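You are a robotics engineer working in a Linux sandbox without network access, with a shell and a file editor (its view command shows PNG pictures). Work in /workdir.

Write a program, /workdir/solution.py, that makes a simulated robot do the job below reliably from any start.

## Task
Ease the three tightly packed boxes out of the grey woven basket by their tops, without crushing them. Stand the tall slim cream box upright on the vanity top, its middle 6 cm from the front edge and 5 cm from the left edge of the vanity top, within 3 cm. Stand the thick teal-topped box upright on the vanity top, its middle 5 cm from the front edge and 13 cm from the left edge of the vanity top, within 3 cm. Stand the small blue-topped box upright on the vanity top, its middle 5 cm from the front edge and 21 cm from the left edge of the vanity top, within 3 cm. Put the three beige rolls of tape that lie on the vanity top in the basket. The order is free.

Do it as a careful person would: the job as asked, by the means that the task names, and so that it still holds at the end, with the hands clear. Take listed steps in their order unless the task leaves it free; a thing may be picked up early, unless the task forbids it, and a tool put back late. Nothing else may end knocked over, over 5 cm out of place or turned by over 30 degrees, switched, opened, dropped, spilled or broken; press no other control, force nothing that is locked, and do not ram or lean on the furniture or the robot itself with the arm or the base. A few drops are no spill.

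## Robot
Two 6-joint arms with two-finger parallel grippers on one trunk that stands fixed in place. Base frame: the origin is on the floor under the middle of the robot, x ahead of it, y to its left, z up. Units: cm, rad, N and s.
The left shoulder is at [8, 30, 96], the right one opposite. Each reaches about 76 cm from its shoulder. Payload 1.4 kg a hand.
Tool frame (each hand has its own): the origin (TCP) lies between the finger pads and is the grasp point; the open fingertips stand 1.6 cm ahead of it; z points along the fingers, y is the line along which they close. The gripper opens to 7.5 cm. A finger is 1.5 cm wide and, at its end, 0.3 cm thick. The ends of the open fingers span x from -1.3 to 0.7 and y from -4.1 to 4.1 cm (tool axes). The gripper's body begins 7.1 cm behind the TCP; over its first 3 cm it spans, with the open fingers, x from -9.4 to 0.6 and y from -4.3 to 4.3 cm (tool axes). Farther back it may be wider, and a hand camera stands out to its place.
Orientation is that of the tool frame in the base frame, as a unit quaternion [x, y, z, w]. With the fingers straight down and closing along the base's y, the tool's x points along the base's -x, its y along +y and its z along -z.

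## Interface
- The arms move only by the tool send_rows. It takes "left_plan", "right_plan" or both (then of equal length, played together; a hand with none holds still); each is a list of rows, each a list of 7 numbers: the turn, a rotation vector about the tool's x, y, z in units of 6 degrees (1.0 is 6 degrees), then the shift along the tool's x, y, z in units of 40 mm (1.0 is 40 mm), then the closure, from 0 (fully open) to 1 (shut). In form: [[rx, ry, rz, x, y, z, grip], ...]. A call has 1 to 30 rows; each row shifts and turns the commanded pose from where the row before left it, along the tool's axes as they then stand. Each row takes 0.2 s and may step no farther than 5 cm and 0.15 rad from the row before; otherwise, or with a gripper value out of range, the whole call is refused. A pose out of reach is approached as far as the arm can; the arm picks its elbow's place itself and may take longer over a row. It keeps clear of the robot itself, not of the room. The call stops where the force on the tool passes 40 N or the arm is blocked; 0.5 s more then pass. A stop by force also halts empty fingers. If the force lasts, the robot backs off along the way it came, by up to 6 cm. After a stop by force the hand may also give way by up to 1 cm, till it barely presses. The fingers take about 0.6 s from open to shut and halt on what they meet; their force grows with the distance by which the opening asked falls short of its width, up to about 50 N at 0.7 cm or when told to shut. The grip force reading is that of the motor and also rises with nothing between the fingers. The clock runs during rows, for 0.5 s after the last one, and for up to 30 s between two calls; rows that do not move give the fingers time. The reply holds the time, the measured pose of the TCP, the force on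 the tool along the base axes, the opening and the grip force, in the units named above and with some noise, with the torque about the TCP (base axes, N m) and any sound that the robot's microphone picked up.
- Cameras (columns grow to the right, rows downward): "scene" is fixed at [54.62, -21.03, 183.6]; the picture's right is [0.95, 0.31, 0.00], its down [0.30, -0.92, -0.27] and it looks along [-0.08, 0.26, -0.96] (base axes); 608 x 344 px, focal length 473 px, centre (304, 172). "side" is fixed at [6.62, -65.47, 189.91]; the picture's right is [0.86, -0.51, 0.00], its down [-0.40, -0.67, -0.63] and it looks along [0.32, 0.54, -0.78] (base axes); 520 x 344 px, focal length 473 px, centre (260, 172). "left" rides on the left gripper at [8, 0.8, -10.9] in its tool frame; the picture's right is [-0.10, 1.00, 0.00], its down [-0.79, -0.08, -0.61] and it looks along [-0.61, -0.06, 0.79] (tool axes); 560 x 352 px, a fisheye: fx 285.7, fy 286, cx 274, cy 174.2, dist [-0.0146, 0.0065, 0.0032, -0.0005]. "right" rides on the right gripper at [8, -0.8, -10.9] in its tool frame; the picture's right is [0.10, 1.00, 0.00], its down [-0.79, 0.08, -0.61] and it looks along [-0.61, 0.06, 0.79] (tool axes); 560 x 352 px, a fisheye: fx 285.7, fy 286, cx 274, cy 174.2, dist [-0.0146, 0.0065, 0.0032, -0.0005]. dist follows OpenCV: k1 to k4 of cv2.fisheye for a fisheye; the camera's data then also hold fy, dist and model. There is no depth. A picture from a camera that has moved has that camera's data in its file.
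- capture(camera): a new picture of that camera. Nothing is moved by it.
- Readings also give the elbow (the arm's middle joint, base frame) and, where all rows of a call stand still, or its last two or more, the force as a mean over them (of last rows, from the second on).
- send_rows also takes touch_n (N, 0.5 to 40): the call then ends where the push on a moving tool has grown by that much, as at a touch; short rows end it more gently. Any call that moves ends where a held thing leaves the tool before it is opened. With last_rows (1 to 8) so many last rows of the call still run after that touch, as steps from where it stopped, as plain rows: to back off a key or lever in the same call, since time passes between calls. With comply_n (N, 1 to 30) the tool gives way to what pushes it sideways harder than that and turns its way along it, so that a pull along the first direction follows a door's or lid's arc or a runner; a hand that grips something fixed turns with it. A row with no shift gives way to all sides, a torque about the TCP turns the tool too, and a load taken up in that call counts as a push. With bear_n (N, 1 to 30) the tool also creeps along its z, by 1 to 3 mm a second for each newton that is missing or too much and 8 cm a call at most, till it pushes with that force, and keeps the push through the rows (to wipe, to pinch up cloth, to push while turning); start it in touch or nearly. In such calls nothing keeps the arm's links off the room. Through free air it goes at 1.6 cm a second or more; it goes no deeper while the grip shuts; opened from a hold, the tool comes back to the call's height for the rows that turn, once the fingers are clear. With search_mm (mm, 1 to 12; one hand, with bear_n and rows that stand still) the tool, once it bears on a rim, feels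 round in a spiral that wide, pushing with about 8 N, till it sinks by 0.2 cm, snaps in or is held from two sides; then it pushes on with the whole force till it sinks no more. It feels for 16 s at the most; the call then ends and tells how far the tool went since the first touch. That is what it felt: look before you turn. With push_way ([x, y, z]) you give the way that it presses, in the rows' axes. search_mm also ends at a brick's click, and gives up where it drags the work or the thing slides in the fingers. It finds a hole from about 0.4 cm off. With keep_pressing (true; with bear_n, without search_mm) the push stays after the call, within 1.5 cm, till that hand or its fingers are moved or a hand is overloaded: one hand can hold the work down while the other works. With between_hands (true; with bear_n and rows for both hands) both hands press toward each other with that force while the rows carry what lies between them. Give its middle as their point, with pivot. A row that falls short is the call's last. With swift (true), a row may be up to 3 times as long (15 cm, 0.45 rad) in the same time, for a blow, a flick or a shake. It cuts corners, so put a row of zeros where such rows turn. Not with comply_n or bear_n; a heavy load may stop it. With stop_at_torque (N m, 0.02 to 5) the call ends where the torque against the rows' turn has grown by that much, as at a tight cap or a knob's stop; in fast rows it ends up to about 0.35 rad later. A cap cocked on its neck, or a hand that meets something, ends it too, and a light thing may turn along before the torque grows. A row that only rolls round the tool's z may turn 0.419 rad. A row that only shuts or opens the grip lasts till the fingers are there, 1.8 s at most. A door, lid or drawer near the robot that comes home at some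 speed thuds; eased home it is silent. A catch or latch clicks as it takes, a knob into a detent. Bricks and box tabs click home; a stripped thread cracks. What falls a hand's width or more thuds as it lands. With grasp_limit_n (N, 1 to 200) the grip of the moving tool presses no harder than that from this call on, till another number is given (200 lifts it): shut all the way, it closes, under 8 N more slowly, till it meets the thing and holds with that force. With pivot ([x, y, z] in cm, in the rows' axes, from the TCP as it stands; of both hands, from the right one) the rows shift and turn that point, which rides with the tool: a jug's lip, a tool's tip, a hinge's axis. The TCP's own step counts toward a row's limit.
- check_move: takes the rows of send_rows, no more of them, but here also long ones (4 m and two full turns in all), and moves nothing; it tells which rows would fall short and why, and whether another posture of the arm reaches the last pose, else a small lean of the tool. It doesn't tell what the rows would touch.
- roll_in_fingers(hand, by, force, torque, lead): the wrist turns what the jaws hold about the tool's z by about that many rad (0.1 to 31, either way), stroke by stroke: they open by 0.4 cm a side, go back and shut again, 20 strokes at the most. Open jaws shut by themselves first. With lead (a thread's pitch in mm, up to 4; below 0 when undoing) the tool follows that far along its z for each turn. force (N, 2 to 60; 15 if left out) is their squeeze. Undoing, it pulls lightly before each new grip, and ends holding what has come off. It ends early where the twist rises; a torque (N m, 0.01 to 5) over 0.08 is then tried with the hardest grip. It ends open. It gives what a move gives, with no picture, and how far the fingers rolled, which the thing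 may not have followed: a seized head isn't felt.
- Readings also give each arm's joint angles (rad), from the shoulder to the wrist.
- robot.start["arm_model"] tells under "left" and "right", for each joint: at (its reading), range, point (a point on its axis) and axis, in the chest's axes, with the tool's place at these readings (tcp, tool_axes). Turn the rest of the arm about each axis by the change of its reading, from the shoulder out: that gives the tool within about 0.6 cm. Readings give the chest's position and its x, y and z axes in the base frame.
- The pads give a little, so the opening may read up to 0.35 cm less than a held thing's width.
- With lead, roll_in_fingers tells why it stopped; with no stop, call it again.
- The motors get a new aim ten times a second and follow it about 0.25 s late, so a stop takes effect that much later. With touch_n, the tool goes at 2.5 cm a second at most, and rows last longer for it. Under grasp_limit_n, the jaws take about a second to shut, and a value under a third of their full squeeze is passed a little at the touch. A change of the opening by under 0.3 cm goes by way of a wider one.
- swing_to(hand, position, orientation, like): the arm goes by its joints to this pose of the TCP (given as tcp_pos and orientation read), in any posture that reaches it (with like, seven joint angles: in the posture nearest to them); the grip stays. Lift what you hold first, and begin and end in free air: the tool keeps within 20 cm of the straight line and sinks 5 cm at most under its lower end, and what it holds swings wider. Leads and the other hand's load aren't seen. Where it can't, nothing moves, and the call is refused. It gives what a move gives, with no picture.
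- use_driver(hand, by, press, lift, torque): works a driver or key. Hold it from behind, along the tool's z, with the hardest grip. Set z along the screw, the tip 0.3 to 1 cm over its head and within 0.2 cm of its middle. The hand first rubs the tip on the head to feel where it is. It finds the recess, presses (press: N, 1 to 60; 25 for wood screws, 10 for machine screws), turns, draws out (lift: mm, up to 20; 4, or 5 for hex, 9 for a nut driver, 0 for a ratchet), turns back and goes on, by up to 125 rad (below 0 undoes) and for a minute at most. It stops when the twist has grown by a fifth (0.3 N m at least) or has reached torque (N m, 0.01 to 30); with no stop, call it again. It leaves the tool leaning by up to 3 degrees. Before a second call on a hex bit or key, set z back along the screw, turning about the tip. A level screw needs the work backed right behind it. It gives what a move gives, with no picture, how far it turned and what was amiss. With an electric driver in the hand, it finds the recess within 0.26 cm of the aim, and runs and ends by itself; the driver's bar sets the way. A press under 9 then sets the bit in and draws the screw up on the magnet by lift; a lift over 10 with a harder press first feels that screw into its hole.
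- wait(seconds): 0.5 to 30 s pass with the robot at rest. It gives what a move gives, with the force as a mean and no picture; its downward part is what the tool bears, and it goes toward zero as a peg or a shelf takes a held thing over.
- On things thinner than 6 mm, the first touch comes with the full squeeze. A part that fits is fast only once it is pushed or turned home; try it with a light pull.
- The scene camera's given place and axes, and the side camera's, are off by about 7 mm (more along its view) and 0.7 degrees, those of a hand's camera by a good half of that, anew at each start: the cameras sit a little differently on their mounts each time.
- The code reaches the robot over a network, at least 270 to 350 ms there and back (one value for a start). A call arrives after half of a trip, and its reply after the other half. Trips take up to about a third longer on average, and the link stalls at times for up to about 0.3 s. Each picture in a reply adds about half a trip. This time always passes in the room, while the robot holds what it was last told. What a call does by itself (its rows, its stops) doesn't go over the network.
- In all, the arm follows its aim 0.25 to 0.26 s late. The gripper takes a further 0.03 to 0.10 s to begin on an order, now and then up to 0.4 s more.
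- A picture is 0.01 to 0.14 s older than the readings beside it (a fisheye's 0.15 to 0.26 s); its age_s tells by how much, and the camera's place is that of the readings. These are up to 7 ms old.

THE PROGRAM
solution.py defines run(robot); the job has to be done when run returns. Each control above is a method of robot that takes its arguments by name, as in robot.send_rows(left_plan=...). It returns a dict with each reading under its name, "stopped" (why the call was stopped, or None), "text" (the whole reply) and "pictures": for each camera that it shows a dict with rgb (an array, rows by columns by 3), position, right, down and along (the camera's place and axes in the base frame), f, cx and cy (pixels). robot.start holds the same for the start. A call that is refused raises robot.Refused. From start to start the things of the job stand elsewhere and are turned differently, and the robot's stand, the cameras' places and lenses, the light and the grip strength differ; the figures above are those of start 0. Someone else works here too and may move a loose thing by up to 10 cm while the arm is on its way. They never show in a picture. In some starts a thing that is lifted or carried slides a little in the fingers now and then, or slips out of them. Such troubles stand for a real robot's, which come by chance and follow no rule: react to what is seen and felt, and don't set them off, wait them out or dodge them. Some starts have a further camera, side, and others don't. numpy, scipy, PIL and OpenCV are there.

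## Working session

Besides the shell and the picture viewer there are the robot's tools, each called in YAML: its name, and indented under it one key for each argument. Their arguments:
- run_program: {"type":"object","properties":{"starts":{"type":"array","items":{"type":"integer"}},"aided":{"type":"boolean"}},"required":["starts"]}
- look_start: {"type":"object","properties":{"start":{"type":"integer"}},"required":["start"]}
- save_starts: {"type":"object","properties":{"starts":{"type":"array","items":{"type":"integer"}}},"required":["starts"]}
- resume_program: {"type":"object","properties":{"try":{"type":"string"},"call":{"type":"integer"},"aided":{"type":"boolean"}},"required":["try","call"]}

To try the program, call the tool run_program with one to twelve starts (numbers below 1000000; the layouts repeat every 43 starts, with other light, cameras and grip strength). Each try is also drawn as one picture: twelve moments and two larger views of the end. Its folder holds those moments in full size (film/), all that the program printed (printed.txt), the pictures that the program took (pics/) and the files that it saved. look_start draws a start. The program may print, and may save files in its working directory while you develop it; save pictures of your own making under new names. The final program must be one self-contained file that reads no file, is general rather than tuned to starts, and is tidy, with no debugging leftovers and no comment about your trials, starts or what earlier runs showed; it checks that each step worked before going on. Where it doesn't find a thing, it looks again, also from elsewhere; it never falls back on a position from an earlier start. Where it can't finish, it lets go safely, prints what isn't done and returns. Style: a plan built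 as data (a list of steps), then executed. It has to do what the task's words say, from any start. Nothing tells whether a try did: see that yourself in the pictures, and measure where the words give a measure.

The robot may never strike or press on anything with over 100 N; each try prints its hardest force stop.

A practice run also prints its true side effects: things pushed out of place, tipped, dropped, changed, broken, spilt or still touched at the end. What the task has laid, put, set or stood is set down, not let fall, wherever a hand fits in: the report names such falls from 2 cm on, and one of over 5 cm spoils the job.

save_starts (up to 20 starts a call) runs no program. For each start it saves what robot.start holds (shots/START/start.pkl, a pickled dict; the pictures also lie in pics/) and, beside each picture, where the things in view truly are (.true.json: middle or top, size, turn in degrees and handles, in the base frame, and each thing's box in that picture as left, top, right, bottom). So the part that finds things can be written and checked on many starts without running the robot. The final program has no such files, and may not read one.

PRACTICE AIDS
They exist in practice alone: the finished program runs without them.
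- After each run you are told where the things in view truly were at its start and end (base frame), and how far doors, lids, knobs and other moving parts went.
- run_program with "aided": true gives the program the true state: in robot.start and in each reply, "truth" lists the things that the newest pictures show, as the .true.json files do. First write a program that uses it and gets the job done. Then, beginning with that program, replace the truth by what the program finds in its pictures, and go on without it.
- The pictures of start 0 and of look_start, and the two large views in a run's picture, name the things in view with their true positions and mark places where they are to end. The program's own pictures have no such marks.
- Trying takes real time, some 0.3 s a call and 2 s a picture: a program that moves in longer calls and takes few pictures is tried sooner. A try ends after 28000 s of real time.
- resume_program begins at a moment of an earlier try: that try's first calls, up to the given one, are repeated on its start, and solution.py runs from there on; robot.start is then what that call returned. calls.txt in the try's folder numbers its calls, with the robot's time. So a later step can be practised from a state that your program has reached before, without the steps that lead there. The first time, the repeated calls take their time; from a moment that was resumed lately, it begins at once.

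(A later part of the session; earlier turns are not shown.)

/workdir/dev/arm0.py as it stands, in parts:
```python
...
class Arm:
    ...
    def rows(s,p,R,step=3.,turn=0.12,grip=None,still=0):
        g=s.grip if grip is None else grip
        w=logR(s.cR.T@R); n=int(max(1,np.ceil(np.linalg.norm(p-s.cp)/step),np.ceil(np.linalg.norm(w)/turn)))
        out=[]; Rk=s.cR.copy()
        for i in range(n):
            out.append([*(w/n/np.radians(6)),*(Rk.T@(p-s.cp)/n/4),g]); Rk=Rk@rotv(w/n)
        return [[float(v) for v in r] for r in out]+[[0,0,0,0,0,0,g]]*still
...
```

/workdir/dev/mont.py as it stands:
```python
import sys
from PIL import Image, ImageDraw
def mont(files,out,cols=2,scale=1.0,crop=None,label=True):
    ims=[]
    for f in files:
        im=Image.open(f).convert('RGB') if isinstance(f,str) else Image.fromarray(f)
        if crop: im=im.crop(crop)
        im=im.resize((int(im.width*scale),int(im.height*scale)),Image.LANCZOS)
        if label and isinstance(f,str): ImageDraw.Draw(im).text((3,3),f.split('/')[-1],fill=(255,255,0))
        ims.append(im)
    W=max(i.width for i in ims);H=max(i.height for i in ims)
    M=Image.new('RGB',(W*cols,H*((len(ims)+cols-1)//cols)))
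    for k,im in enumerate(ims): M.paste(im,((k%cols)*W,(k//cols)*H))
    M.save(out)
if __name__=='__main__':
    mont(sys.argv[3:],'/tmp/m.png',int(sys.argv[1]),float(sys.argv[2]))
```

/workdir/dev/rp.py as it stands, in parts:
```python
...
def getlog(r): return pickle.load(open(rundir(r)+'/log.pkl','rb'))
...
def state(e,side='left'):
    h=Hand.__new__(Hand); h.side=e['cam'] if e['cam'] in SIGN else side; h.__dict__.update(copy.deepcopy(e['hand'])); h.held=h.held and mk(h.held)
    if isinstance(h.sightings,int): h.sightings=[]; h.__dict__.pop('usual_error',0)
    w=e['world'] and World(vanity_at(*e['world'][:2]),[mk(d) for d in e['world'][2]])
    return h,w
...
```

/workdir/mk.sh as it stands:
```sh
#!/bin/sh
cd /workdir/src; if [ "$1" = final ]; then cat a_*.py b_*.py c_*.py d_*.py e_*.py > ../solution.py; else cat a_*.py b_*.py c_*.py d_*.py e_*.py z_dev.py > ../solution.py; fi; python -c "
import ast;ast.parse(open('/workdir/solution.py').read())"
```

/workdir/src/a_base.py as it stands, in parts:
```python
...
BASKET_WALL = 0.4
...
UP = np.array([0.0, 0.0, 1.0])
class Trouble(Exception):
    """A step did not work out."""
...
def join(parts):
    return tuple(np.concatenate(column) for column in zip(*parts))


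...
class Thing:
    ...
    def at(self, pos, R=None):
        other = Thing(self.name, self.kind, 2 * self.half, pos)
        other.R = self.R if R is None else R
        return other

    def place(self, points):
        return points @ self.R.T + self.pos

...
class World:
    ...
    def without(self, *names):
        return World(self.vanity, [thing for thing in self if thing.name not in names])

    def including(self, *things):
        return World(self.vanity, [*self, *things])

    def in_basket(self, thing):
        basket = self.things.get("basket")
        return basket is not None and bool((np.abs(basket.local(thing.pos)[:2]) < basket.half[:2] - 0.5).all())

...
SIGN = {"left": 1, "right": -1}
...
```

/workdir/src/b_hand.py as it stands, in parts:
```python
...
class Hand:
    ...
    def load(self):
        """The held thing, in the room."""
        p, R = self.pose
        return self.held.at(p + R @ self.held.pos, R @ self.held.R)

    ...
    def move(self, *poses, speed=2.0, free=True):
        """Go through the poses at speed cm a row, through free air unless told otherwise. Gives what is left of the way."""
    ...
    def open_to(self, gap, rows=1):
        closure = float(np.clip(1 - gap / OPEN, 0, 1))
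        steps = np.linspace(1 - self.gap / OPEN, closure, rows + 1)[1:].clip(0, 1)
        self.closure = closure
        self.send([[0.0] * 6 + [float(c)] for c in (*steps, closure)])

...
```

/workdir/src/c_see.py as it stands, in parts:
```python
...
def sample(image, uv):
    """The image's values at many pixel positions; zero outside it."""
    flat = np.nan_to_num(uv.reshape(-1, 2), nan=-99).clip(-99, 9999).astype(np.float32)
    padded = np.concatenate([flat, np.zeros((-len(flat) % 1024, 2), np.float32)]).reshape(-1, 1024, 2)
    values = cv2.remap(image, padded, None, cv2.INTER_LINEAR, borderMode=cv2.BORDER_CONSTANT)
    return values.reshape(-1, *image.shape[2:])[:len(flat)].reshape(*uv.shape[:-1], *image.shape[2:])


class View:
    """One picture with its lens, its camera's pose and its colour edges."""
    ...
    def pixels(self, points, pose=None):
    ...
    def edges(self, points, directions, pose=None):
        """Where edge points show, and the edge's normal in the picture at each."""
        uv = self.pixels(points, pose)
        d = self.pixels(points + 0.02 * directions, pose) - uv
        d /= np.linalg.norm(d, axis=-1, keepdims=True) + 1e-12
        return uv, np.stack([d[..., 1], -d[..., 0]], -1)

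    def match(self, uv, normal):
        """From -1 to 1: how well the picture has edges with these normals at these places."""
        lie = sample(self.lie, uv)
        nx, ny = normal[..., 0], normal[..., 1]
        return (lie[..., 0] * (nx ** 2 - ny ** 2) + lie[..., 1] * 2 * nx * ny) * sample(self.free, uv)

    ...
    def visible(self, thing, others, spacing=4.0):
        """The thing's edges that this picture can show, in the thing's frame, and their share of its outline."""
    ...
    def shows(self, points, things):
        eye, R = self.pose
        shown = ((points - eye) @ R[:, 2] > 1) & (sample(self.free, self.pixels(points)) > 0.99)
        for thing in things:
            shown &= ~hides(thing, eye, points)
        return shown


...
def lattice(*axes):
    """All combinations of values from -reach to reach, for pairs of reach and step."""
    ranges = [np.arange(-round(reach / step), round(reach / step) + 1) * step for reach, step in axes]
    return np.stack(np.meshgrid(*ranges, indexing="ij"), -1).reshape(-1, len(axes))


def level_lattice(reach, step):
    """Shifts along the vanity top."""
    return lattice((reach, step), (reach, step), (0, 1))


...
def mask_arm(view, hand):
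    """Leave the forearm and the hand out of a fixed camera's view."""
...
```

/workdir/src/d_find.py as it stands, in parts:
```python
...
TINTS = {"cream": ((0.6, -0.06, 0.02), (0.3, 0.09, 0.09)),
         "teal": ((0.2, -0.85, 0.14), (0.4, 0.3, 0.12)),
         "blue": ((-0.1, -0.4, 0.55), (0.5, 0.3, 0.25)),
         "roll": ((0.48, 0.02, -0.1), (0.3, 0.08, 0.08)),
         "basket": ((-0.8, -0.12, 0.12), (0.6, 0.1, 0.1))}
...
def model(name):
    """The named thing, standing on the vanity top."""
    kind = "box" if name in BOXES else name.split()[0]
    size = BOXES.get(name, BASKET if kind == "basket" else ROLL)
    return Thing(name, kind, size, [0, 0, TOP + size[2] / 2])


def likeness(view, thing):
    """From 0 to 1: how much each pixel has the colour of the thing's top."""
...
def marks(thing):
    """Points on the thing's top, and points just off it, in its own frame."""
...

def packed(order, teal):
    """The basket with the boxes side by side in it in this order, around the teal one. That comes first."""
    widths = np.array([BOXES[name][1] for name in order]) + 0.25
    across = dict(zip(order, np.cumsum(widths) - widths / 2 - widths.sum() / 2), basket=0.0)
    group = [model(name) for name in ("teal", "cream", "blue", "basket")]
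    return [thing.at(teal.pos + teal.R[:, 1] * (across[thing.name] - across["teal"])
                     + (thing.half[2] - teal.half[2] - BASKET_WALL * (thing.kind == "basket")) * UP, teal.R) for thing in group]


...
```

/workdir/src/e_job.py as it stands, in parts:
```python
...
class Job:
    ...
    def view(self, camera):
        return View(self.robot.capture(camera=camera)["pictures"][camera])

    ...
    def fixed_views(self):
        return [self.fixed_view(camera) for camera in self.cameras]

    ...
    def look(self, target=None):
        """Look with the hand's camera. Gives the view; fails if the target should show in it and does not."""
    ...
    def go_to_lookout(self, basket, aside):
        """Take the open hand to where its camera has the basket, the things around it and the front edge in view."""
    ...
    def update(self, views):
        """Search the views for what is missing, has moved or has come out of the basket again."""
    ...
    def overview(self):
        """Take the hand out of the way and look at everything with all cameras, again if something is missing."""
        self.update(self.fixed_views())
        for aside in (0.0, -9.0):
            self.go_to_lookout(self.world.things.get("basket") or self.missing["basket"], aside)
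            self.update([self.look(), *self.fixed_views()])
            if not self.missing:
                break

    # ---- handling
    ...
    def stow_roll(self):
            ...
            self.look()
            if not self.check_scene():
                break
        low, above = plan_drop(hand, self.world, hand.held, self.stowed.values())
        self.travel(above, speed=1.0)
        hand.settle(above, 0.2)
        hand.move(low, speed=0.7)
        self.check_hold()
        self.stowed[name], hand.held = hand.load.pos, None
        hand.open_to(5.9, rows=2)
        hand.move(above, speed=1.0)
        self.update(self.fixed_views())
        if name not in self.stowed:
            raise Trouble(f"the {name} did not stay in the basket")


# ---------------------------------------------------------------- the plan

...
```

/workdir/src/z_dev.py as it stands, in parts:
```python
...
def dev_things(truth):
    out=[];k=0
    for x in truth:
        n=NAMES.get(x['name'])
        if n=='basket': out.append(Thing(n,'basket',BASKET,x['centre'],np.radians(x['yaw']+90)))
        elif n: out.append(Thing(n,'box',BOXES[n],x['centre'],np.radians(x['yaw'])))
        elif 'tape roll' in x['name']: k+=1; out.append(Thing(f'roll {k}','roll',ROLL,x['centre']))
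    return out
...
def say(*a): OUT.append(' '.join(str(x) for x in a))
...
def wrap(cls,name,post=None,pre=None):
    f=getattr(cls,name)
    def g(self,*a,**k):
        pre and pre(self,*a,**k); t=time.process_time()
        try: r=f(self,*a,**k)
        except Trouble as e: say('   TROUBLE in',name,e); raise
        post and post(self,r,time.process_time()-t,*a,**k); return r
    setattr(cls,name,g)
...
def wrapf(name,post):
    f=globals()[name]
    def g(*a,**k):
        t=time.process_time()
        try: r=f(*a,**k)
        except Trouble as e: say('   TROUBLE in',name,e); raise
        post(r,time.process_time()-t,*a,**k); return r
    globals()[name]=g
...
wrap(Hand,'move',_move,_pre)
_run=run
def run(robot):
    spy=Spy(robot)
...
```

View /tmp/m.png

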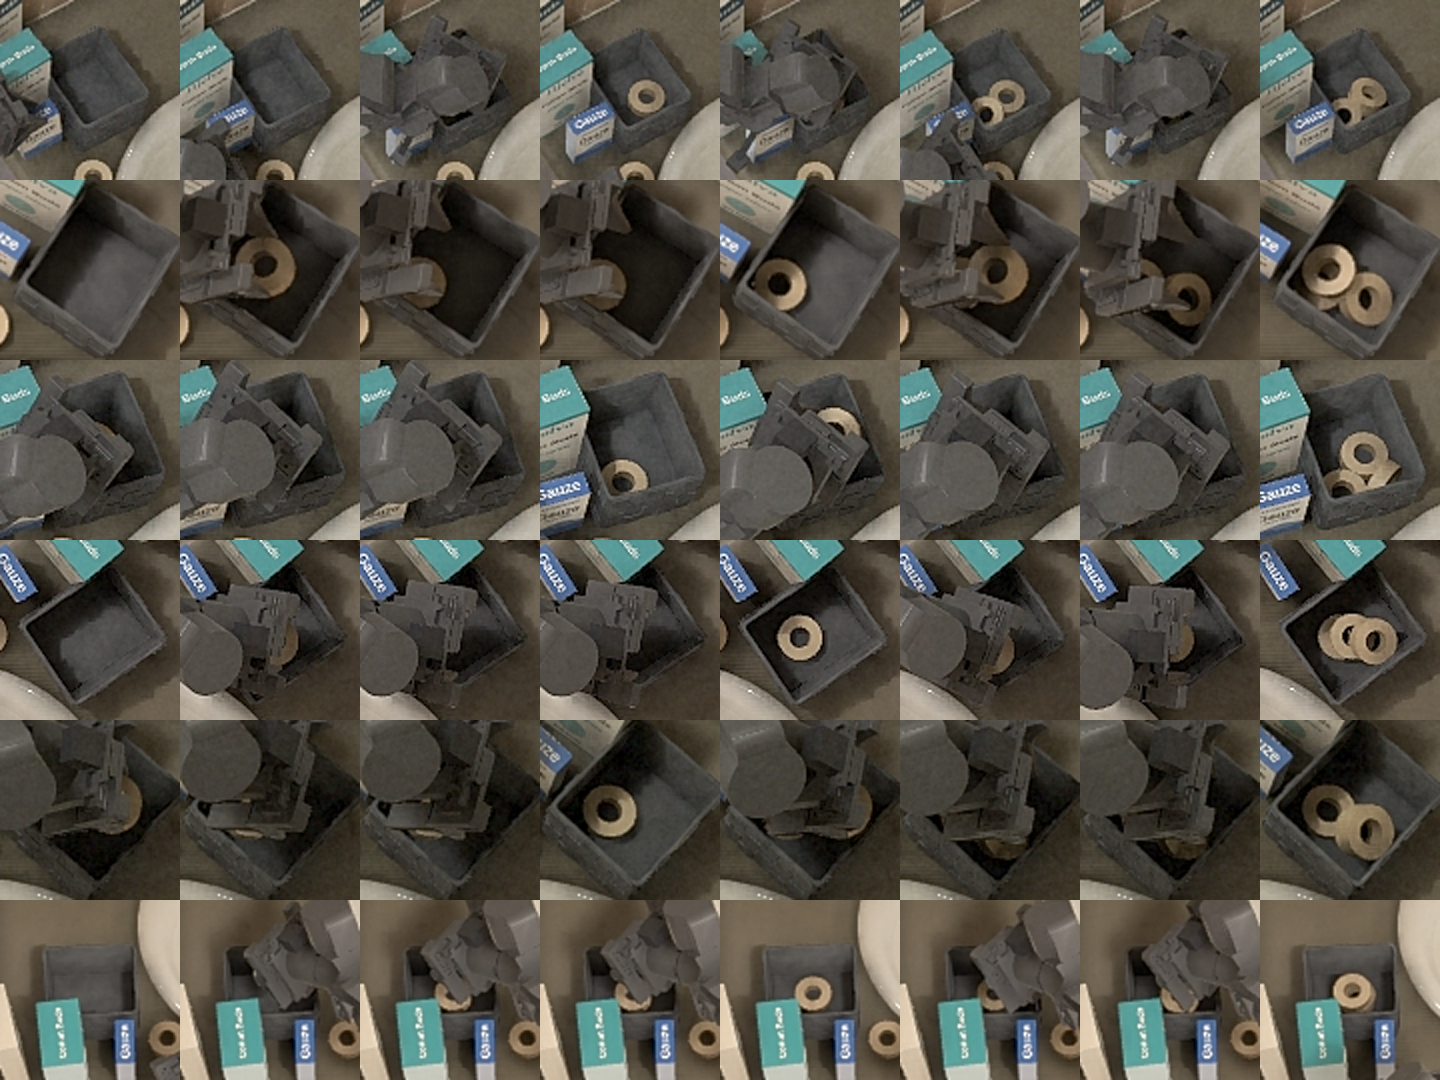

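```bash
cd /workdir && cat > /tmp/t31.py <<'E'
import sys; sys.path.insert(0,'/workdir/dev')
from rp import *
def roll_area(view, world):
    basket = world["basket"]
    x, y, z = basket.half - BASKET_WALL - [0.6, 0.6, 0]
    opening = basket.place(lattice((x, 0.3), (y, 0.3), (0, 1)) + z * UP)
    sh=view.shows(opening, world.without("basket"))
    opening = opening[sh]
    if not len(opening): return 0,0
    tint = sample(view.tint, view.pixels(opening))
    beige = np.linalg.norm(tint[:,1:] - TINTS["roll"][0][1:],axis=1) < np.linalg.norm(tint[:,1:] - TINTS["basket"][0][1:],axis=1)
    return 0.09*(beige&(tint[:,0]>-0.3)).sum(), sh.mean()
for d in sorted(glob.glob('/workdir/runs/02[58]_*'))+sorted(glob.glob('/workdir/runs/02[0-4]_*'))[-14:]:
    if not os.path.exists(d+'/log.pkl'): continue
    Lg=pickle.load(open(d+'/log.pkl','rb')); out={'scene':[], 'side':[]}
    for e in Lg:
        if e['cam'] in SIGN or not e['world'] or not e['truth'] or 'cams' not in e: continue
        h,w=state(e)
        if 'basket' not in w.things or any(t.kind=='box' and w.in_basket(t) for t in w) or not hasattr(h,'elbow'): continue
        v=View(e['pic']); v.pose=e['cams'].get(e['cam']) or v.pose; mask_arm(v,h)
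        n=3-sum(t.kind=='roll' for t in w)-(h.held is not None and h.held.kind=='roll')
        a,s=roll_area(v,w)
        if s>.6: out[e['cam']].append(f'{n}:{a:.0f}')
    print(os.path.basename(d),' '.join(out['scene']),'|',' '.join(out['side']))
E
python /tmp/t31.py
```

```text
025_start101 0:0 0:0 0:0 0:0 0:0 1:7 2:0 2:0 2:15 3:22 | 0:0 3:16
025_start104 0:0 0:0 0:0 1:11 2:19 3:20 | 2:0 3:0 3:0 3:7
025_start108 0:0 0:0 0:0 1:7 2:16 1:16 1:16 1:16 1:16 1:16 | 1:22 2:5 1:5 1:5 1:5 1:5 1:5
028_start101 0:0 0:0 0:0 1:6 2:19 3:22 | 3:18
028_start104 0:0 0:0 0:0 1:6 2:18 3:23 | 1:0 3:4
028_start108 0:0 0:0 0:0 1:16 2:20 3:23 | 3:10
028_start110 0:0 0:0 0:0 1:12 2:19 3:29 | 3:22
028_start121 0:0 0:0 0:0 1:15 2:15 3:17 | 3:19
028_start97 0:0 0:0 0:0 1:8 2:21 3:22 | 3:21
022_start4 0:0 0:0 0:0 1:15 2:15 | 
023_start100 0:0 0:0 0:0 1:11 2:0 2:12 3:17 | 
023_start101 0:0 0:0 0:0 1:8 1:9 2:3 2:13 3:11 3:17 | 3:7 3:12
023_start102 0:0 0:0 0:0 1:8 2:18 3:25 | 3:12
023_start103 0:0 0:0 0:0 1:10 2:22 3:24 | 3:9
023_start104 0:0 0:0 0:0 1:8 2:17 3:18 | 3:12
023_start105 0:0 0:0 0:0 1:12 2:13 3:22 | 3:9
023_start106 0:0 0:0 0:0 1:14 2:23 3:21 | 3:20
023_start107 0:0 0:0 0:0 1:0 1:14 2:0 2:14 3:0 3:16 | 3:5
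023_start108  | 
023_start109 0:0 0:0 0:0 1:14 1:14 1:14 2:15 3:27 | 
024_start101  | 
024_start104  | 
024_start108  | 
```

```bash
cd /workdir && cp -r src bak/src4 && python - <<'E'
import sys; sys.path.insert(0,'/workdir/dev'); from ed import *
sub(C,"np.zeros((-len(flat) % 1024, 2), np.float32)","np.zeros((1024 - len(flat) % 1024, 2), np.float32)")
sub(D,'''def packed(order, teal):''','''def beige_in_basket(view, world):
    """How many square cm of the basket's opening have the colour of a roll rather than the basket's."""
    basket, step = world["basket"], 0.3
    x, y, z = basket.half - [1.0, 1.0, BASKET_WALL]
    opening = basket.place(lattice((x, step), (y, step), (0, 1)) + z * UP)
    tint = sample(view.tint, view.pixels(opening[view.shows(opening, world.without("basket"))]))
    from_roll, from_basket = (np.linalg.norm((tint - TINTS[key][0])[:, 1:], axis=1) for key in ("roll", "basket"))
    return step ** 2 * np.sum((from_roll < from_basket) & (tint[:, 0] > -0.3))


def packed(order, teal):''')
sub(E,'''        """Take the hand out of the way and look at everything with all cameras, again if something is missing."""
        self.update(self.fixed_views())
        for aside in (0.0, -9.0):
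            self.go_to_lookout(self.world.things.get("basket") or self.missing["basket"], aside)
            self.update([self.look(), *self.fixed_views()])
            if not self.missing:
                break
''','''        """Take the hand out of the way and look with all cameras, again if something is missing. Gives the views."""
        self.update(self.fixed_views())
        for aside in (0.0, -9.0):
            self.go_to_lookout(self.world.things.get("basket") or self.missing["basket"], aside)
            views = [self.look(), *self.fixed_views()]
            self.update(views)
            if not self.missing:
                break
        return views
''')
sub(E,'''        self.stowed[name], hand.held = hand.load.pos, None
        hand.open_to(5.9, rows=2)
        hand.move(above, speed=1.0)
        self.update(self.fixed_views())
        if name not in self.stowed:
            raise Trouble(f"the {name} did not stay in the basket")
''','''        self.stowed[name], hand.held = hand.load.pos, None
        hand.open_to(5.9, rows=2)
        hand.move(above, speed=1.0)
        views = self.overview()
        if name in self.stowed and max(beige_in_basket(view, self.world) for view in views) < 1.0:
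            self.missing[name] = model(name).at(self.stowed.pop(name))
        if name not in self.stowed:
            raise Trouble(f"the {name} does not show in the basket")
''')
sub(Z,"_run=run\n",'''EMULATE=[]
def _emu(j,name,*a,**k):
    for e in list(EMULATE):
        if name.startswith(e[0]):
            EMULATE.remove(e); say('   EMULATE',e)
            grp=[t for t in j.world if (t.name==name if e[1]=='self' else j.world.in_basket(t) if e[1]=='basket' else t.name==e[1])]
            j.world=j.world.including(*[t.at(t.pos+[*e[2],0]) for t in grp]); break
wrap(Job,'close_in',pre=_emu)
wrapf('beige_in_basket',lambda r,t,v,w:say('    beige',round(r,1)))
_run=run
''')
E
sed -i 's/^EMULATE=.*/EMULATE=[("cream","basket",(-3.0,-4.0)),("teal","basket",(-1.5,1.0)),("roll","self",(-1,-7.0)),("roll","self",(-1.5,-2.0))]/' src/z_dev.py; ./mk.sh
```

```text
(no output)
```

run_program:
  starts: [125,130]
  aided: true

```text
start 125: the program ran to its end; ended at 447 s after 261 calls; force stops 0; side effects: none; picture: runs/029_start125/film.png
truly, at the start (base frame, cm): scent refill box middle [67.2, 11.2, 94.5], turned 0.0 degrees; vanity top left end top [66.0, 18.5, 85.0], turned -90.0 degrees; cotton buds box middle [67.2, 15.6, 92.8], turned 0.0 degrees; gauze box middle [67.2, 8.3, 90.3], turned 0.0 degrees; plaster tape roll middle [60.5, 2.5, 85.8], turned -90.0 degrees; woven basket middle [67.2, 12.5, 89.4], turned -90.0 degrees; plaster tape roll middle [54.7, 1.5, 85.8], turned -90.0 degrees; plaster tape roll middle [54.6, -7.4, 85.8], turned -162.0 degrees; hand cream sachet middle [65.0, -55.0, 85.2], turned -90.0 degrees; squeezed toothpaste tube middle [56.9, -64.0, 85.9], turned -90.0 degrees; hand brush middle [45.2, 58.2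, 74.8], turned -90.0 degrees; room spray bottle middle [60.4, 33.3, 117.9], turned -160.0 degrees; dustpan middle [48.2, 58.2, 73.6], turned -90.0 degrees; squeezed toothpaste tube cap middle [63.8, -64.0, 86.7], turned -90.0 degrees
truly, at the end (base frame, cm): scent refill box middle [56.9, 25.6, 94.1], turned 13.0 degrees; vanity top left end top [66.0, 18.5, 85.0], turned -90.0 degrees; cotton buds box middle [56.4, 18.2, 92.4], turned 5.0 degrees; gauze box middle [56.8, 10.4, 89.9], turned 0.0 degrees; plaster tape roll middle [64.7, 15.9, 86.2], turned 164.0 degrees; woven basket middle [66.8, 12.7, 89.4], turned -90.0 degrees; plaster tape roll middle [65.1, 9.4, 87.8], turned -66.0 degrees; plaster tape roll middle [68.1, 11.4, 87.8], turned -61.0 degrees; room spray bottle middle [60.4, 33.3, 117.9], turned -160.0 degrees; candle glass middle [59.8, 45.8, 111.7], turned -90.0 degrees; first aid tin middle [56.2, 56.8, 111.1], turned -90.0 degrees; spray trigger middle [59.5, 35.8, 123.8], turned to -0.0 degrees (shut 0.0, open 22.0); first aid tin lid middle [56.2, 56.8, 115.5], turned to -0.0 degrees (shut 0.0, open 100.0)
truly, parts that move: spray trigger turns from 0 (shut) to 22 (open) degrees: -0 at the start, -0 to -0 on the way, -0 at the end; soap dispenser pump slides from 0 (shut) to 14 (open) mm: -0 at the start, -0 to -0 on the way, -0 at the end; first aid tin lid turns from 0 (shut) to 100 (open) degrees: -0 at the start, -0 to -0 on the way, -0 at the end; green purge knob turns from 0 (shut) to 90 (open) degrees: 0 at the start, 0 to 0 on the way, 0 at the end; heater stop valve turns from 0 (shut) to 90 (open) degrees: 90 at the start, 90 to 90 on the way, 90 at the end; basin tap lever turns from 0 (shut) to 25 (open) degrees: -0 at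 the start, -0 to -0 on the way, -0 at the end; left vanity door turns from 0 (shut) to 88 (open) degrees: 0 at the start, 0 to 0 on the way, 0 at the end; basin tap heat collar turns from 45 (shut) to -45 (open) degrees: 0 at the start, 0 to 0 on the way, 0 at the end
stand the cream box 6 cm from the front edge and 5 cm from the left edge: the teal has moved
stand the teal box 5 cm from the front edge and 13 cm from the left edge: the teal has moved
put roll 2 of 3 in the basket: the roll 3 has moved

start 130: the program ran to its end; ended at 472 s after 270 calls; force stops 0; side effects: none; picture: runs/029_start130/film.png
truly, at the start (base frame, cm): scent refill box middle [67.2, 7.3, 94.5], turned 0.0 degrees; vanity top left end top [66.0, 13.5, 85.0], turned -90.0 degrees; cotton buds box middle [67.2, 11.7, 92.8], turned 0.0 degrees; gauze box middle [67.2, 4.4, 90.3], turned 0.0 degrees; plaster tape roll middle [60.5, -1.4, 85.8], turned -90.0 degrees; woven basket middle [67.2, 8.6, 89.4], turned -90.0 degrees; plaster tape roll middle [54.7, -2.4, 85.8], turned -90.0 degrees; plaster tape roll middle [54.5, -9.4, 85.8], turned 0.0 degrees; hand brush middle [45.2, 53.2, 74.8], turned -90.0 degrees; dustpan middle [48.2, 53.2, 73.6], turned -90.0 degrees; candle glass middle [59.8, 40.8, 111.7], turned -90.0 degrees; hand cream sachet middle [65.0, -60.0, 85.2], turned -90.0 degrees; first aid tin middle [56.2, 51.8, 111.1], turned -90.0 degrees; room spray bottle middle [60.4, 28.3, 117.9], turned -160.0 degrees; first aid tin lid middle [56.2, 51.8, 115.5], turned to -0.0 degrees (shut 0.0, open 100.0); squeezed toothpaste tube middle [56.9, -69.0, 85.9], turned -90.0 degrees
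truly, at the end (base frame, cm): scent refill box middle [58.0, 21.0, 94.1], turned 10.0 degrees; vanity top left end top [66.0, 13.5, 85.0], turned -90.0 degrees; cotton buds box middle [56.7, 13.0, 92.4], turned 1.0 degrees; gauze box middle [56.8, 5.5, 89.9], turned -2.0 degrees; plaster tape roll middle [69.5, 4.9, 86.2], turned -88.0 degrees; woven basket middle [67.1, 8.3, 89.4], turned -90.0 degrees; plaster tape roll middle [64.8, 6.8, 86.2], turned -98.0 degrees; plaster tape roll middle [68.4, 10.3, 86.2], turned 75.0 degrees; candle glass middle [59.8, 40.8, 111.7], turned -90.0 degrees; room spray bottle middle [60.4, 28.3, 117.9], turned -160.0 degrees; first aid tin middle [56.2, 51.8, 111.1], turned -90.0 degrees; first aid tin lid middle [56.2, 51.8, 115.5], turned to -0.0 degrees (shut 0.0, open 100.0); spray trigger middle [59.5, 30.8, 123.8], turned to -0.0 degrees (shut 0.0, open 22.0); hand brush middle [45.2, 53.2, 74.8], turned -90.0 degrees
truly, parts that move: first aid tin lid turns from 0 (shut) to 100 (open) degrees: -0 at the start, -0 to -0 on the way, -0 at the end; spray trigger turns from 0 (shut) to 22 (open) degrees: -0 at the start, -0 to -0 on the way, -0 at the end; soap dispenser pump slides from 0 (shut) to 14 (open) mm: -0 at the start, -0 to -0 on the way, -0 at the end; heater stop valve turns from 0 (shut) to 90 (open) degrees: 90 at the start, 90 to 90 on the way, 90 at the end; green purge knob turns from 0 (shut) to 90 (open) degrees: 0 at the start, 0 to 0 on the way, 0 at the end; basin tap lever turns from 0 (shut) to 25 (open) degrees: -0 at the start, -0 to -0 on the way, -0 at the end; left vanity door turns from 0 (shut) to 88 (open) degrees: 0 at the start, 0 to 0 on the way, 0 at the end
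stand the cream box 6 cm from the front edge and 5 cm from the left edge: the teal has moved
stand the teal box 5 cm from the front edge and 13 cm from the left edge: the teal has moved
put roll 1 of 3 in the basket: the roll 3 has moved
put roll 1 of 3 in the basket: the roll 1 has moved
put roll 3 of 3 in the basket: the roll 3 is not where it should be
```

```bash
cd /workdir && for s in 125 130; do ./lg 029_start$s | grep -v "~\(cream\|teal\|blue\) .*[0-9][0-9][0-9]\.[0-9]\]\|    load\|route slow"; done
```

```text
#### /workdir/runs/029_start125
    seek roll 1 0.81 [60.4 3.2 85.8] 0
    seek roll 2 0.80 [54.6 2.2 85.8] 0
    seek roll 3 0.73 [54.6 -6.6 85.8] 0
  survey shift [-0.1 0.7 0.0] F,L off [-0.0 0.3] ['scene', 'side'] [] 8s
== stand_box cream t13
== use left t13
  plan_box ((81, 0.5, 3.0), 42) 1.1s
   EMULATE ('cream', 'basket', (-3.0, -4.0))
    GONE cream #5 1
    GONE teal #6 2
    GONE cream #6 2
    GONE blue #6 2
    GONE basket #6 2
    seek cream 0.51 [67.1 11.9 94.5] -0
   TROUBLE in close_in the teal has moved
   TROUBLE in stand_box the teal has moved
== recover t25
== overview t30
== stand_box cream t37
== use left t37
  plan_box ((81, 1.5, 3.0), 42) 1.1s
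  take cream gap 2.94
      ~cream [67.0, 11.4, 99.5] 0.0 1
      ~cream [56.3, 25.9, 97.0] 13.0 2
      ~cream [56.5, 25.8, 95.1] 13.0 1
      ~cream [56.9, 25.6, 94.1] 13.0 0
== stand_box teal t96
== use left t96
  plan_box ((87, 0.5, 4.0), 42) 1.4s
   EMULATE ('teal', 'basket', (-1.5, 1.0))
    GONE teal #28 1
    GONE teal #29 2
    seek teal 0.63 [67.2 16.6 92.4] 0
   TROUBLE in close_in the teal has moved
   TROUBLE in stand_box the teal has moved
== recover t106
== overview t110
== stand_box teal t116
== use left t116
  plan_box ((84, 0.5, 4.0), 42) 1.4s
  take teal gap 5.3
      ~teal [66.8, 15.8, 97.3] 0.0 2
      ~blue [66.9, 8.5, 90.3] 0.0 0
      ~basket [66.9, 12.7, 89.4] -90.0 0
      ~teal [56.0, 18.1, 95.1] 5.0 3
      ~teal [56.2, 18.4, 93.1] 5.0 3
      ~teal [56.4, 18.2, 92.5] 5.0 1
== stand_box blue t174
== use left t174
  plan_box ((75, 0.5, 1.1), 42) 1.6s
  take blue gap 2.34
      ~blue [66.7, 8.5, 96.0] 0.0 1
      ~blue [56.6, 10.3, 92.9] 0.0 1
      ~blue [56.5, 10.5, 90.9] 0.0 0
      ~blue [56.7, 10.4, 90.0] 0.0 1
== stow_roll t232
== use left t232
   EMULATE ('roll', 'self', (-1, -7.0))
  take roll 2 gap 4.9
      ~roll [67.8, 12.2, 95.5] 18
    GONE roll 3 #71 1
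    GONE roll 3 #72 2
    seek roll 3 0.57 [54.7 2.0 85.8] 0
      ~roll [67.5, 12.2, 97.0] 19
== overview t290
      ~roll [67.9, 11.6, 87.8] 90
    beige 0.0
    beige 11.2
    beige 8.6
== stow_roll t299
== use left t299
   EMULATE ('roll', 'self', (-1.5, -2.0))
    GONE roll 3 #81 1
    GONE roll 3 #82 2
   TROUBLE in close_in the roll 3 has moved
   TROUBLE in stow_roll the roll 3 has moved
== recover t311
== overview t314
    seek roll 3 0.72 [54.7 2.2 85.8] 0
== stow_roll t320
== use right t320
  take roll 3 gap 5.06
      ~roll [65.1, 11.3, 96.5] 23
== overview t382
      ~roll [65.0, 9.4, 87.8] 90
    beige 0.0
    beige 14.0
    beige 11.8
== stow_roll t390
== use right t390
  take roll 1 gap 5.14
      ~roll [65.1, 12.8, 96.6] 2
== overview t429
      ~roll [64.7, 15.9, 86.2] 180
    beige 0.3
    beige 20.6
    beige 12.4
== overview t437
end t 444.6
#### /workdir/runs/029_start130
    seek roll 1 0.81 [60.3 -1.5 85.8] 0
    seek roll 2 0.77 [54.5 -2.5 85.8] 0
    seek roll 3 0.77 [54.3 -9.5 85.8] 0
  survey shift [-0.4 -0.0 0.0] F,L off [0.1 -0.0] ['scene', 'side'] [] 8s
== stand_box cream t14
== use left t14
  plan_box ((78, 0.5, 3.0), 42) 1.3s
   EMULATE ('cream', 'basket', (-3.0, -4.0))
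    GONE cream #5 1
    GONE teal #6 2
    GONE cream #6 2
    GONE blue #6 2
    GONE basket #6 2
    seek cream 0.63 [66.6 7.2 94.5] 0
   TROUBLE in close_in the teal has moved
   TROUBLE in stand_box the teal has moved
== recover t24
== overview t30
== stand_box cream t36
== use left t36
  plan_box ((78, 0.5, 3.0), 42) 1.3s
  take cream gap 2.92
      ~cream [67.1, 7.4, 99.4] -2.0 1
      ~cream [56.7, 20.5, 96.8] 10.0 0
      ~cream [57.1, 21.0, 94.7] 10.0 1
      ~cream [57.6, 21.0, 94.3] 10.0 2
      ~cream [58.0, 21.0, 94.1] 10.0 0
== stand_box teal t90
== use left t90
  plan_box ((81, 0.5, 4.0), 62) 1.6s
   EMULATE ('teal', 'basket', (-1.5, 1.0))
    GONE teal #27 1
    GONE teal #28 2
    GONE blue #28 2
    GONE basket #28 2
    seek teal 0.64 [66.5 11.8 92.8] 0
   TROUBLE in close_in the teal has moved
   TROUBLE in stand_box the teal has moved
== recover t99
== overview t104
== stand_box teal t110
== use left t110
  plan_box ((78, 0.5, 4.0), 62) 1.7s
  take teal gap 5.3
    move [65.8 11.7 103.0] left [0.06 -0.04 1.30] gap 5.3 {'speed': 0.8}
      ~teal [66.9, 11.8, 97.1] -2.0 2
      ~blue [66.8, 4.6, 90.3] 0.0 0
      ~basket [66.8, 8.8, 89.4] -90.0 0
      ~teal [56.4, 13.2, 95.1] 3.0 1
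      ~teal [56.4, 13.3, 93.4] 3.0 1
      ~teal [56.9, 13.1, 92.4] 3.0 1
== stand_box blue t167
== use left t167
  plan_box ((75, 0.5, 1.1), 42) 1.5s
  take blue gap 2.33
      ~blue [66.8, 4.6, 95.8] -1.0 1
      ~blue [56.4, 5.5, 92.5] -3.0 2
      ~blue [56.3, 5.6, 90.8] -3.0 2
      ~blue [56.7, 5.5, 90.1] -2.0 3
      ~blue [56.8, 5.5, 89.9] -2.0 0
== stow_roll t219
== use left t219
   EMULATE ('roll', 'self', (-1, -7.0))
    GONE roll 3 #63 1
    GONE roll 3 #64 2
   TROUBLE in close_in the roll 3 has moved
   TROUBLE in stow_roll the roll 3 has moved
== recover t232
== overview t236
    seek roll 3 0.56 [54.3 -9.5 85.8] 0
== stow_roll t243
== use right t243
   EMULATE ('roll', 'self', (-1.5, -2.0))
    GONE roll 3 #72 1
    GONE roll 1 #73 2
    GONE roll 2 #73 2
    GONE roll 3 #73 2
   TROUBLE in close_in the roll 1 has moved
   TROUBLE in stow_roll the roll 1 has moved
== recover t271
== overview t274
    seek roll 1 0.65 [54.4 -9.5 85.8] 0
    seek roll 2 0.76 [60.2 -1.6 85.8] 0
    seek roll 3 0.79 [54.5 -2.6 85.8] 0
== stow_roll t281
== use right t281
  take roll 1 gap 5.12
      ~roll [67.5, 7.7, 95.8] 35
== overview t328
      ~roll [68.3, 10.6, 86.2] 0
    beige 0.0
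    beige 15.8
    beige 15.0
== stow_roll t337
== use right t337
  take roll 2 gap 4.74
      ~roll [66.4, 8.3, 96.7] 1
== overview t380
      ~roll [69.4, 5.5, 87.0] 19
      ~basket [67.1, 8.3, 89.4] -90.0 0
      ~roll [68.4, 10.3, 86.2] 0
    beige 0.0
    beige 24.8
    beige 24.5
== stow_roll t389
== use right t389
      ~roll [58.6, 0.0, 85.8] 0
   TROUBLE in close_in the roll 3 is not where it should be
   TROUBLE in stow_roll the roll 3 is not where it should be
== recover t404
== overview t407
    GONE roll 3 #108 2
    seek roll 3 0.58 [58.4 -0.2 85.8] 0
== stow_roll t414
== use right t414
  take roll 3 gap 5.08
      ~roll [68.1, 8.5, 96.7] 5
== overview t455
      ~roll [69.5, 4.9, 86.2] 0
      ~roll [64.8, 6.8, 86.2] 0
    beige 0.0
    beige 29.3
    beige 30.7
== overview t463
end t 469.5
```

```bash
cd /workdir && sed -i 's/^EMULATE=.*/EMULATE=[]/' src/z_dev.py && ./mk.sh && awk '/== stow_roll t389/,/== stow_roll t414/' runs/029_start130/log.txt | cut -c1-220; awk '/== stow_roll t243/,/== recover t271/' runs/029_start130/log.txt | cut -c1-220; python - <<'E'
import sys; sys.path.insert(0,'/workdir/dev')
from rp import *
Lg=getlog('029_start130')
print([(k,e['cam'],e['t']) for k,e in enumerate(Lg) if 385<e['t']<410 or 243<e['t']<272])
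E
```

```text
== stow_roll t389
  look#103 fixed  bt:0.37 cm:0.58 tl:0.63 be:0.63 r3:0.71
  plan_drop left [-1.7 -2.3 95.0] az 30 tilt 70
  plan_roll left roll 3 [54.4 -2.6 85.8] 1.06 [10 50]
  plan_drop right [0.1 -1.2 94.4] az 40 tilt 70
  plan_roll right roll 3 [54.4 -2.6 85.8] 1.06 [10 50]
== use right t389
  plan_roll right roll 3 [54.4 -2.6 85.8] 1.06 [10 50]
  look#104 fixed  bt:0.39 cm:0.58 tl:0.67 be:0.55 r3:0.66
  look#105 t400 at [50.8 -3.5 93.6] err [-0.3 -0.5 -0.5] [-0.8 0.9 1.1]  bt:0.43 cm:0.73 tl:0.76 be:0.58 r3:0.55
      ~roll [58.6, 0.0, 85.8] 0
  look#106 t404 at [52.5 -3.0 89.5] err [-0.4 -0.6 -0.6] [-0.7 0.8 0.9]  bt:0.39 cm:0.66 tl:0.74 be:0.61 r3:0.05[-3.8 -2.6]
   TROUBLE in close_in the roll 3 is not where it should be
   TROUBLE in stow_roll the roll 3 is not where it should be
== recover t404
== overview t407
    GONE roll 3 #108 2
    seek roll 3 0.58 [58.4 -0.2 85.8] 0
  look#108 fixed  bt:0.42 cm:0.58 tl:0.69 be:0.59 r3:0.72
  look#108 fixed  bt:0.40 cm:0.72 tl:0.69 be:0.65 r3:0.65
  look#109 t414 at [40.8 -0.8 106.9] err [-0.3 -0.7 -0.3] [-1.3 1.0 0.6]  bt:0.28 cm:0.72 tl:0.67 be:0.68 r3:0.61
  look#111 fixed  bt:0.43 cm:0.60 tl:0.65 be:0.64 r3:0.74
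  look#111 fixed  bt:0.40 cm:0.72 tl:0.69 be:0.65 r3:0.67
== stow_roll t414
== stow_roll t243
  look#70 fixed  bt:0.44 r1:0.75 r2:0.71 cm:0.58 tl:0.65 be:0.64 r3:0.71
  plan_drop left [-0.8 -2.3 94.9] az 30 tilt 70
  plan_roll left roll 3 [54.3 -9.5 85.8] 1.02 [-45  40]
  plan_roll left roll 1 [60.2 -1.5 85.8] 0.67 [15 65]
  plan_roll left roll 2 [54.4 -2.6 85.8] 0.56 [ 0 50]
  plan_drop right [0.1 -1.2 94.4] az 40 tilt 70
  plan_roll right roll 3 [54.3 -9.5 85.8] 0.99 [-40  35]
  plan_roll right roll 1 [60.2 -1.5 85.8] 0.67 [15 65]
  plan_roll right roll 2 [54.4 -2.6 85.8] 0.75 [40 40]
== use right t243
    find_mount right [7.70 -0.84 -10.69]
    first_bearing 0.60
  look#71 t262 at [40.4 -1.1 106.5] err [-0.2 -0.7 -0.3] [-1.2 0.9 0.4]  bt:0.30 r1:0.61 r2:0.67 cm:0.70 tl:0.64 be:0.68 r3:0.64
  plan_roll right roll 3 [54.4 -9.6 85.8] 1.02 [-40  35]
   EMULATE ('roll', 'self', (-1.5, -2.0))
    GONE roll 3 #72 1
    GONE roll 1 #73 2
    GONE roll 2 #73 2
    GONE roll 3 #73 2
  look#73 fixed  bt:0.39 cm:0.59 tl:0.72 be:0.59
  look#73 fixed  bt:0.38 cm:0.71 tl:0.70 be:0.66
   TROUBLE in close_in the roll 1 has moved
   TROUBLE in stow_roll the roll 1 has moved
== recover t271
[(71, 'right', 262.2), (72, 'scene', 270.6), (73, 'side', 270.6), (100, 'right', 389.3), (101, 'scene', 389.3), (102, 'side', 389.3), (103, 'scene', 389.3), (104, 'scene', 399.9), (105, 'right', 399.9), (106, 'right', 403.7), (107, 'scene', 406.9), (108, 'side', 406.9)]
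```

```bash
cd /workdir && python dev/rp.py 029_start130 105 106 72 73
```

```text
(no output)
```

View /tmp/m.png

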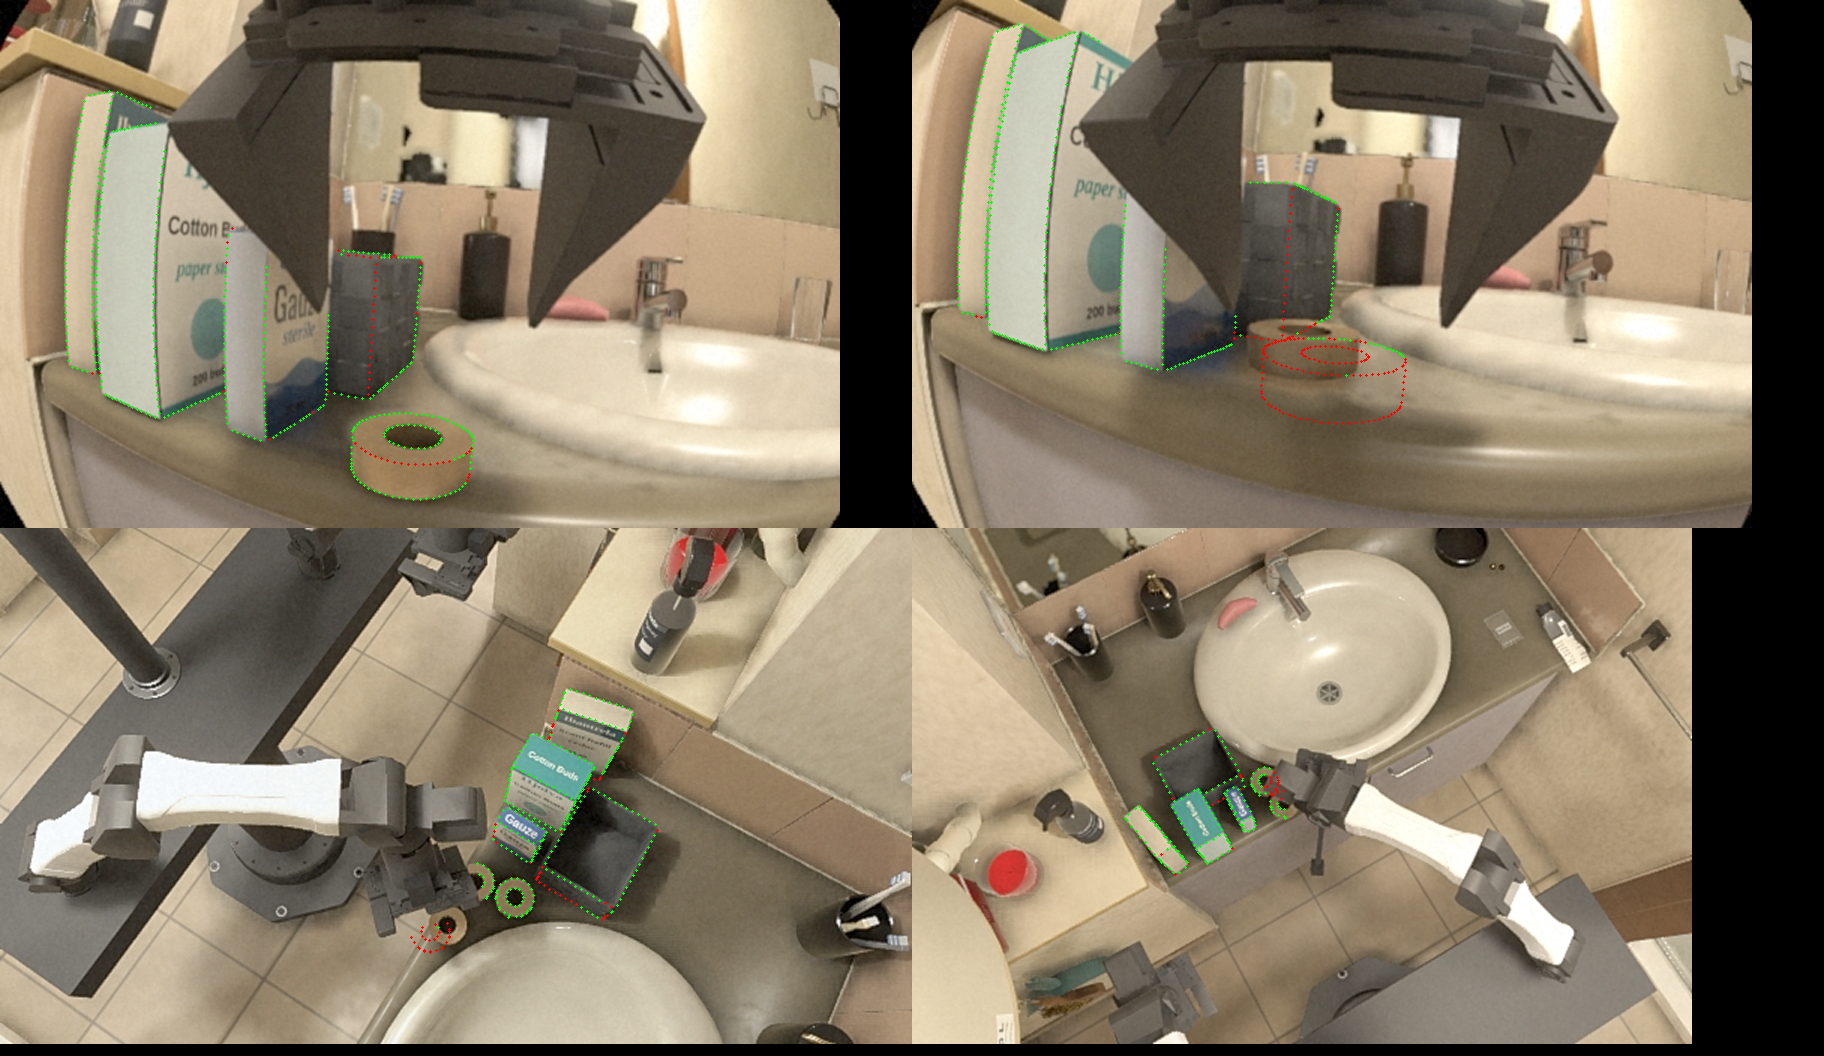

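```bash
cd /workdir && cat > /tmp/t32.py <<'E'
import sys; sys.path.insert(0,'/workdir/dev')
from rp import *
def ev(view, thing, others, shifts):
    blockers = [o for o in others if o.name != thing.name]
    points, directions, share = view.visible(thing, blockers, 3.0)
    if len(points) < 8: return None
    normal = view.edges(thing.place(points), directions @ thing.R.T)[1]
    score = view.match(view.pixels(thing.place(points) + shifts[:, None]), normal).mean(1)
    top = thing.place(marks(thing)[0]); top = top[view.shows(top, blockers)]
    if len(top)<5: return None
    uv=view.pixels(top + shifts[:, None])
    colour = sample(likeness(view, thing), uv).mean(1)
    c,s=TINTS[thing.name.split()[0]]; d=(sample(view.tint,uv)-c)/s; d[...,0]=np.where(d[...,0]<0,d[...,0]*.4,d[...,0])
    col2=np.exp(-.5*(d**2).sum(-1)).mean(1)
    return share,score,colour,col2
rng=np.random.default_rng(0); rows=[]
shifts=level_lattice(2.4,.3); near=np.linalg.norm(shifts,axis=1)<.8
for d in sorted(glob.glob('/workdir/runs/02[3589]_*')):
    if not os.path.exists(d+'/log.pkl'): continue
    Lg=pickle.load(open(d+'/log.pkl','rb'))
    for k,e in enumerate(Lg):
        if e['cam'] not in('scene','side') or not e['world'] or not e['truth'] or 'cams' not in e: continue
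        h,w=state(e)
        if not hasattr(h,'elbow'): continue
        v=View(e['pic']); v.pose=e['cams'].get(e['cam']) or v.pose; mask_arm(v,h)
        tr=dev_things(e['truth'])
        for t in w:
            c=[x for x in tr if x.kind==t.kind and (t.kind=='roll' or x.name==t.name)]
            if not c or min(np.linalg.norm(x.pos-t.pos) for x in c)>2.3: continue
            a=rng.uniform(0,6.28); r=rng.uniform(3.3,10); g=t.at(t.pos+[r*np.cos(a),r*np.sin(a),0])
            for lab,x in ((1,t),(0,g)):
                if lab==0 and t.kind=='roll' and min(np.linalg.norm(y.pos-x.pos) for y in c)<3.3: continue
                o=ev(v,x,list(w),shifts)
                if o is None or o[0]<=.4: continue
                sh,sc,c1,c2=o
                f=lambda s:(s[near].max(),s.max())
                rows.append((os.path.basename(d),k,e['cam'],t.name.split()[0],lab,sh,*f(sc*np.clip(.2+1.3*c1,0,1)),*f(sc*np.clip(.2+1.3*c2,0,1)),*f(sc)))
pickle.dump(rows,open('/tmp/rows32.pkl','wb'))
for nm in ('cream','teal','blue','basket','roll'):
    for lab in (1,0):
        a=np.array([r[5:] for r in rows if r[3]==nm and r[4]==lab])
        print(nm,lab,len(a),*[f"{t}: gone {np.mean(a[:,i]<np.maximum(.17,.7*a[:,i+1])):.3f} pct {np.percentile(a[:,i],[0,1,5] if lab else [100,99,95]).round(2)}" for t,i in (('now',1),('shade',3),('edges',5))])
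E
timeout 560 python /tmp/t32.py
```

```text
cream 1 770 now: gone 0.001 pct [0.28 0.42 0.59] shade: gone 0.001 pct [0.28 0.49 0.59] edges: gone 0.001 pct [0.28 0.5  0.59]
cream 0 746 now: gone 0.983 pct [0.48 0.26 0.15] shade: gone 0.942 pct [0.49 0.35 0.23] edges: gone 0.824 pct [0.67 0.53 0.37]
teal 1 628 now: gone 0.006 pct [0.04 0.41 0.63] shade: gone 0.006 pct [0.05 0.52 0.64] edges: gone 0.003 pct [0.18 0.56 0.64]
teal 0 651 now: gone 0.995 pct [0.33 0.25 0.14] shade: gone 0.992 pct [0.35 0.26 0.14] edges: gone 0.880 pct [0.59 0.5  0.35]
blue 1 637 now: gone 0.006 pct [0.23 0.38 0.54] shade: gone 0.006 pct [0.31 0.48 0.55] edges: gone 0.006 pct [0.34 0.5  0.58]
blue 0 613 now: gone 0.998 pct [0.22 0.1  0.08] shade: gone 0.998 pct [0.23 0.12 0.09] edges: gone 0.899 pct [0.48 0.38 0.26]
basket 1 758 now: gone 0.012 pct [0.11 0.2  0.27] shade: gone 0.008 pct [0.11 0.23 0.29] edges: gone 0.005 pct [0.23 0.28 0.33]
basket 0 762 now: gone 0.978 pct [0.34 0.22 0.15] shade: gone 0.970 pct [0.41 0.22 0.16] edges: gone 0.927 pct [0.54 0.32 0.23]
roll 1 1784 now: gone 0.002 pct [0.03 0.19 0.3 ] shade: gone 0.001 pct [0.05 0.36 0.46] edges: gone 0.001 pct [0.11 0.53 0.55]
roll 0 1388 now: gone 1.000 pct [0.43 0.09 0.06] shade: gone 0.996 pct [0.43 0.16 0.11] edges: gone 0.967 pct [0.43 0.24 0.17]
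```

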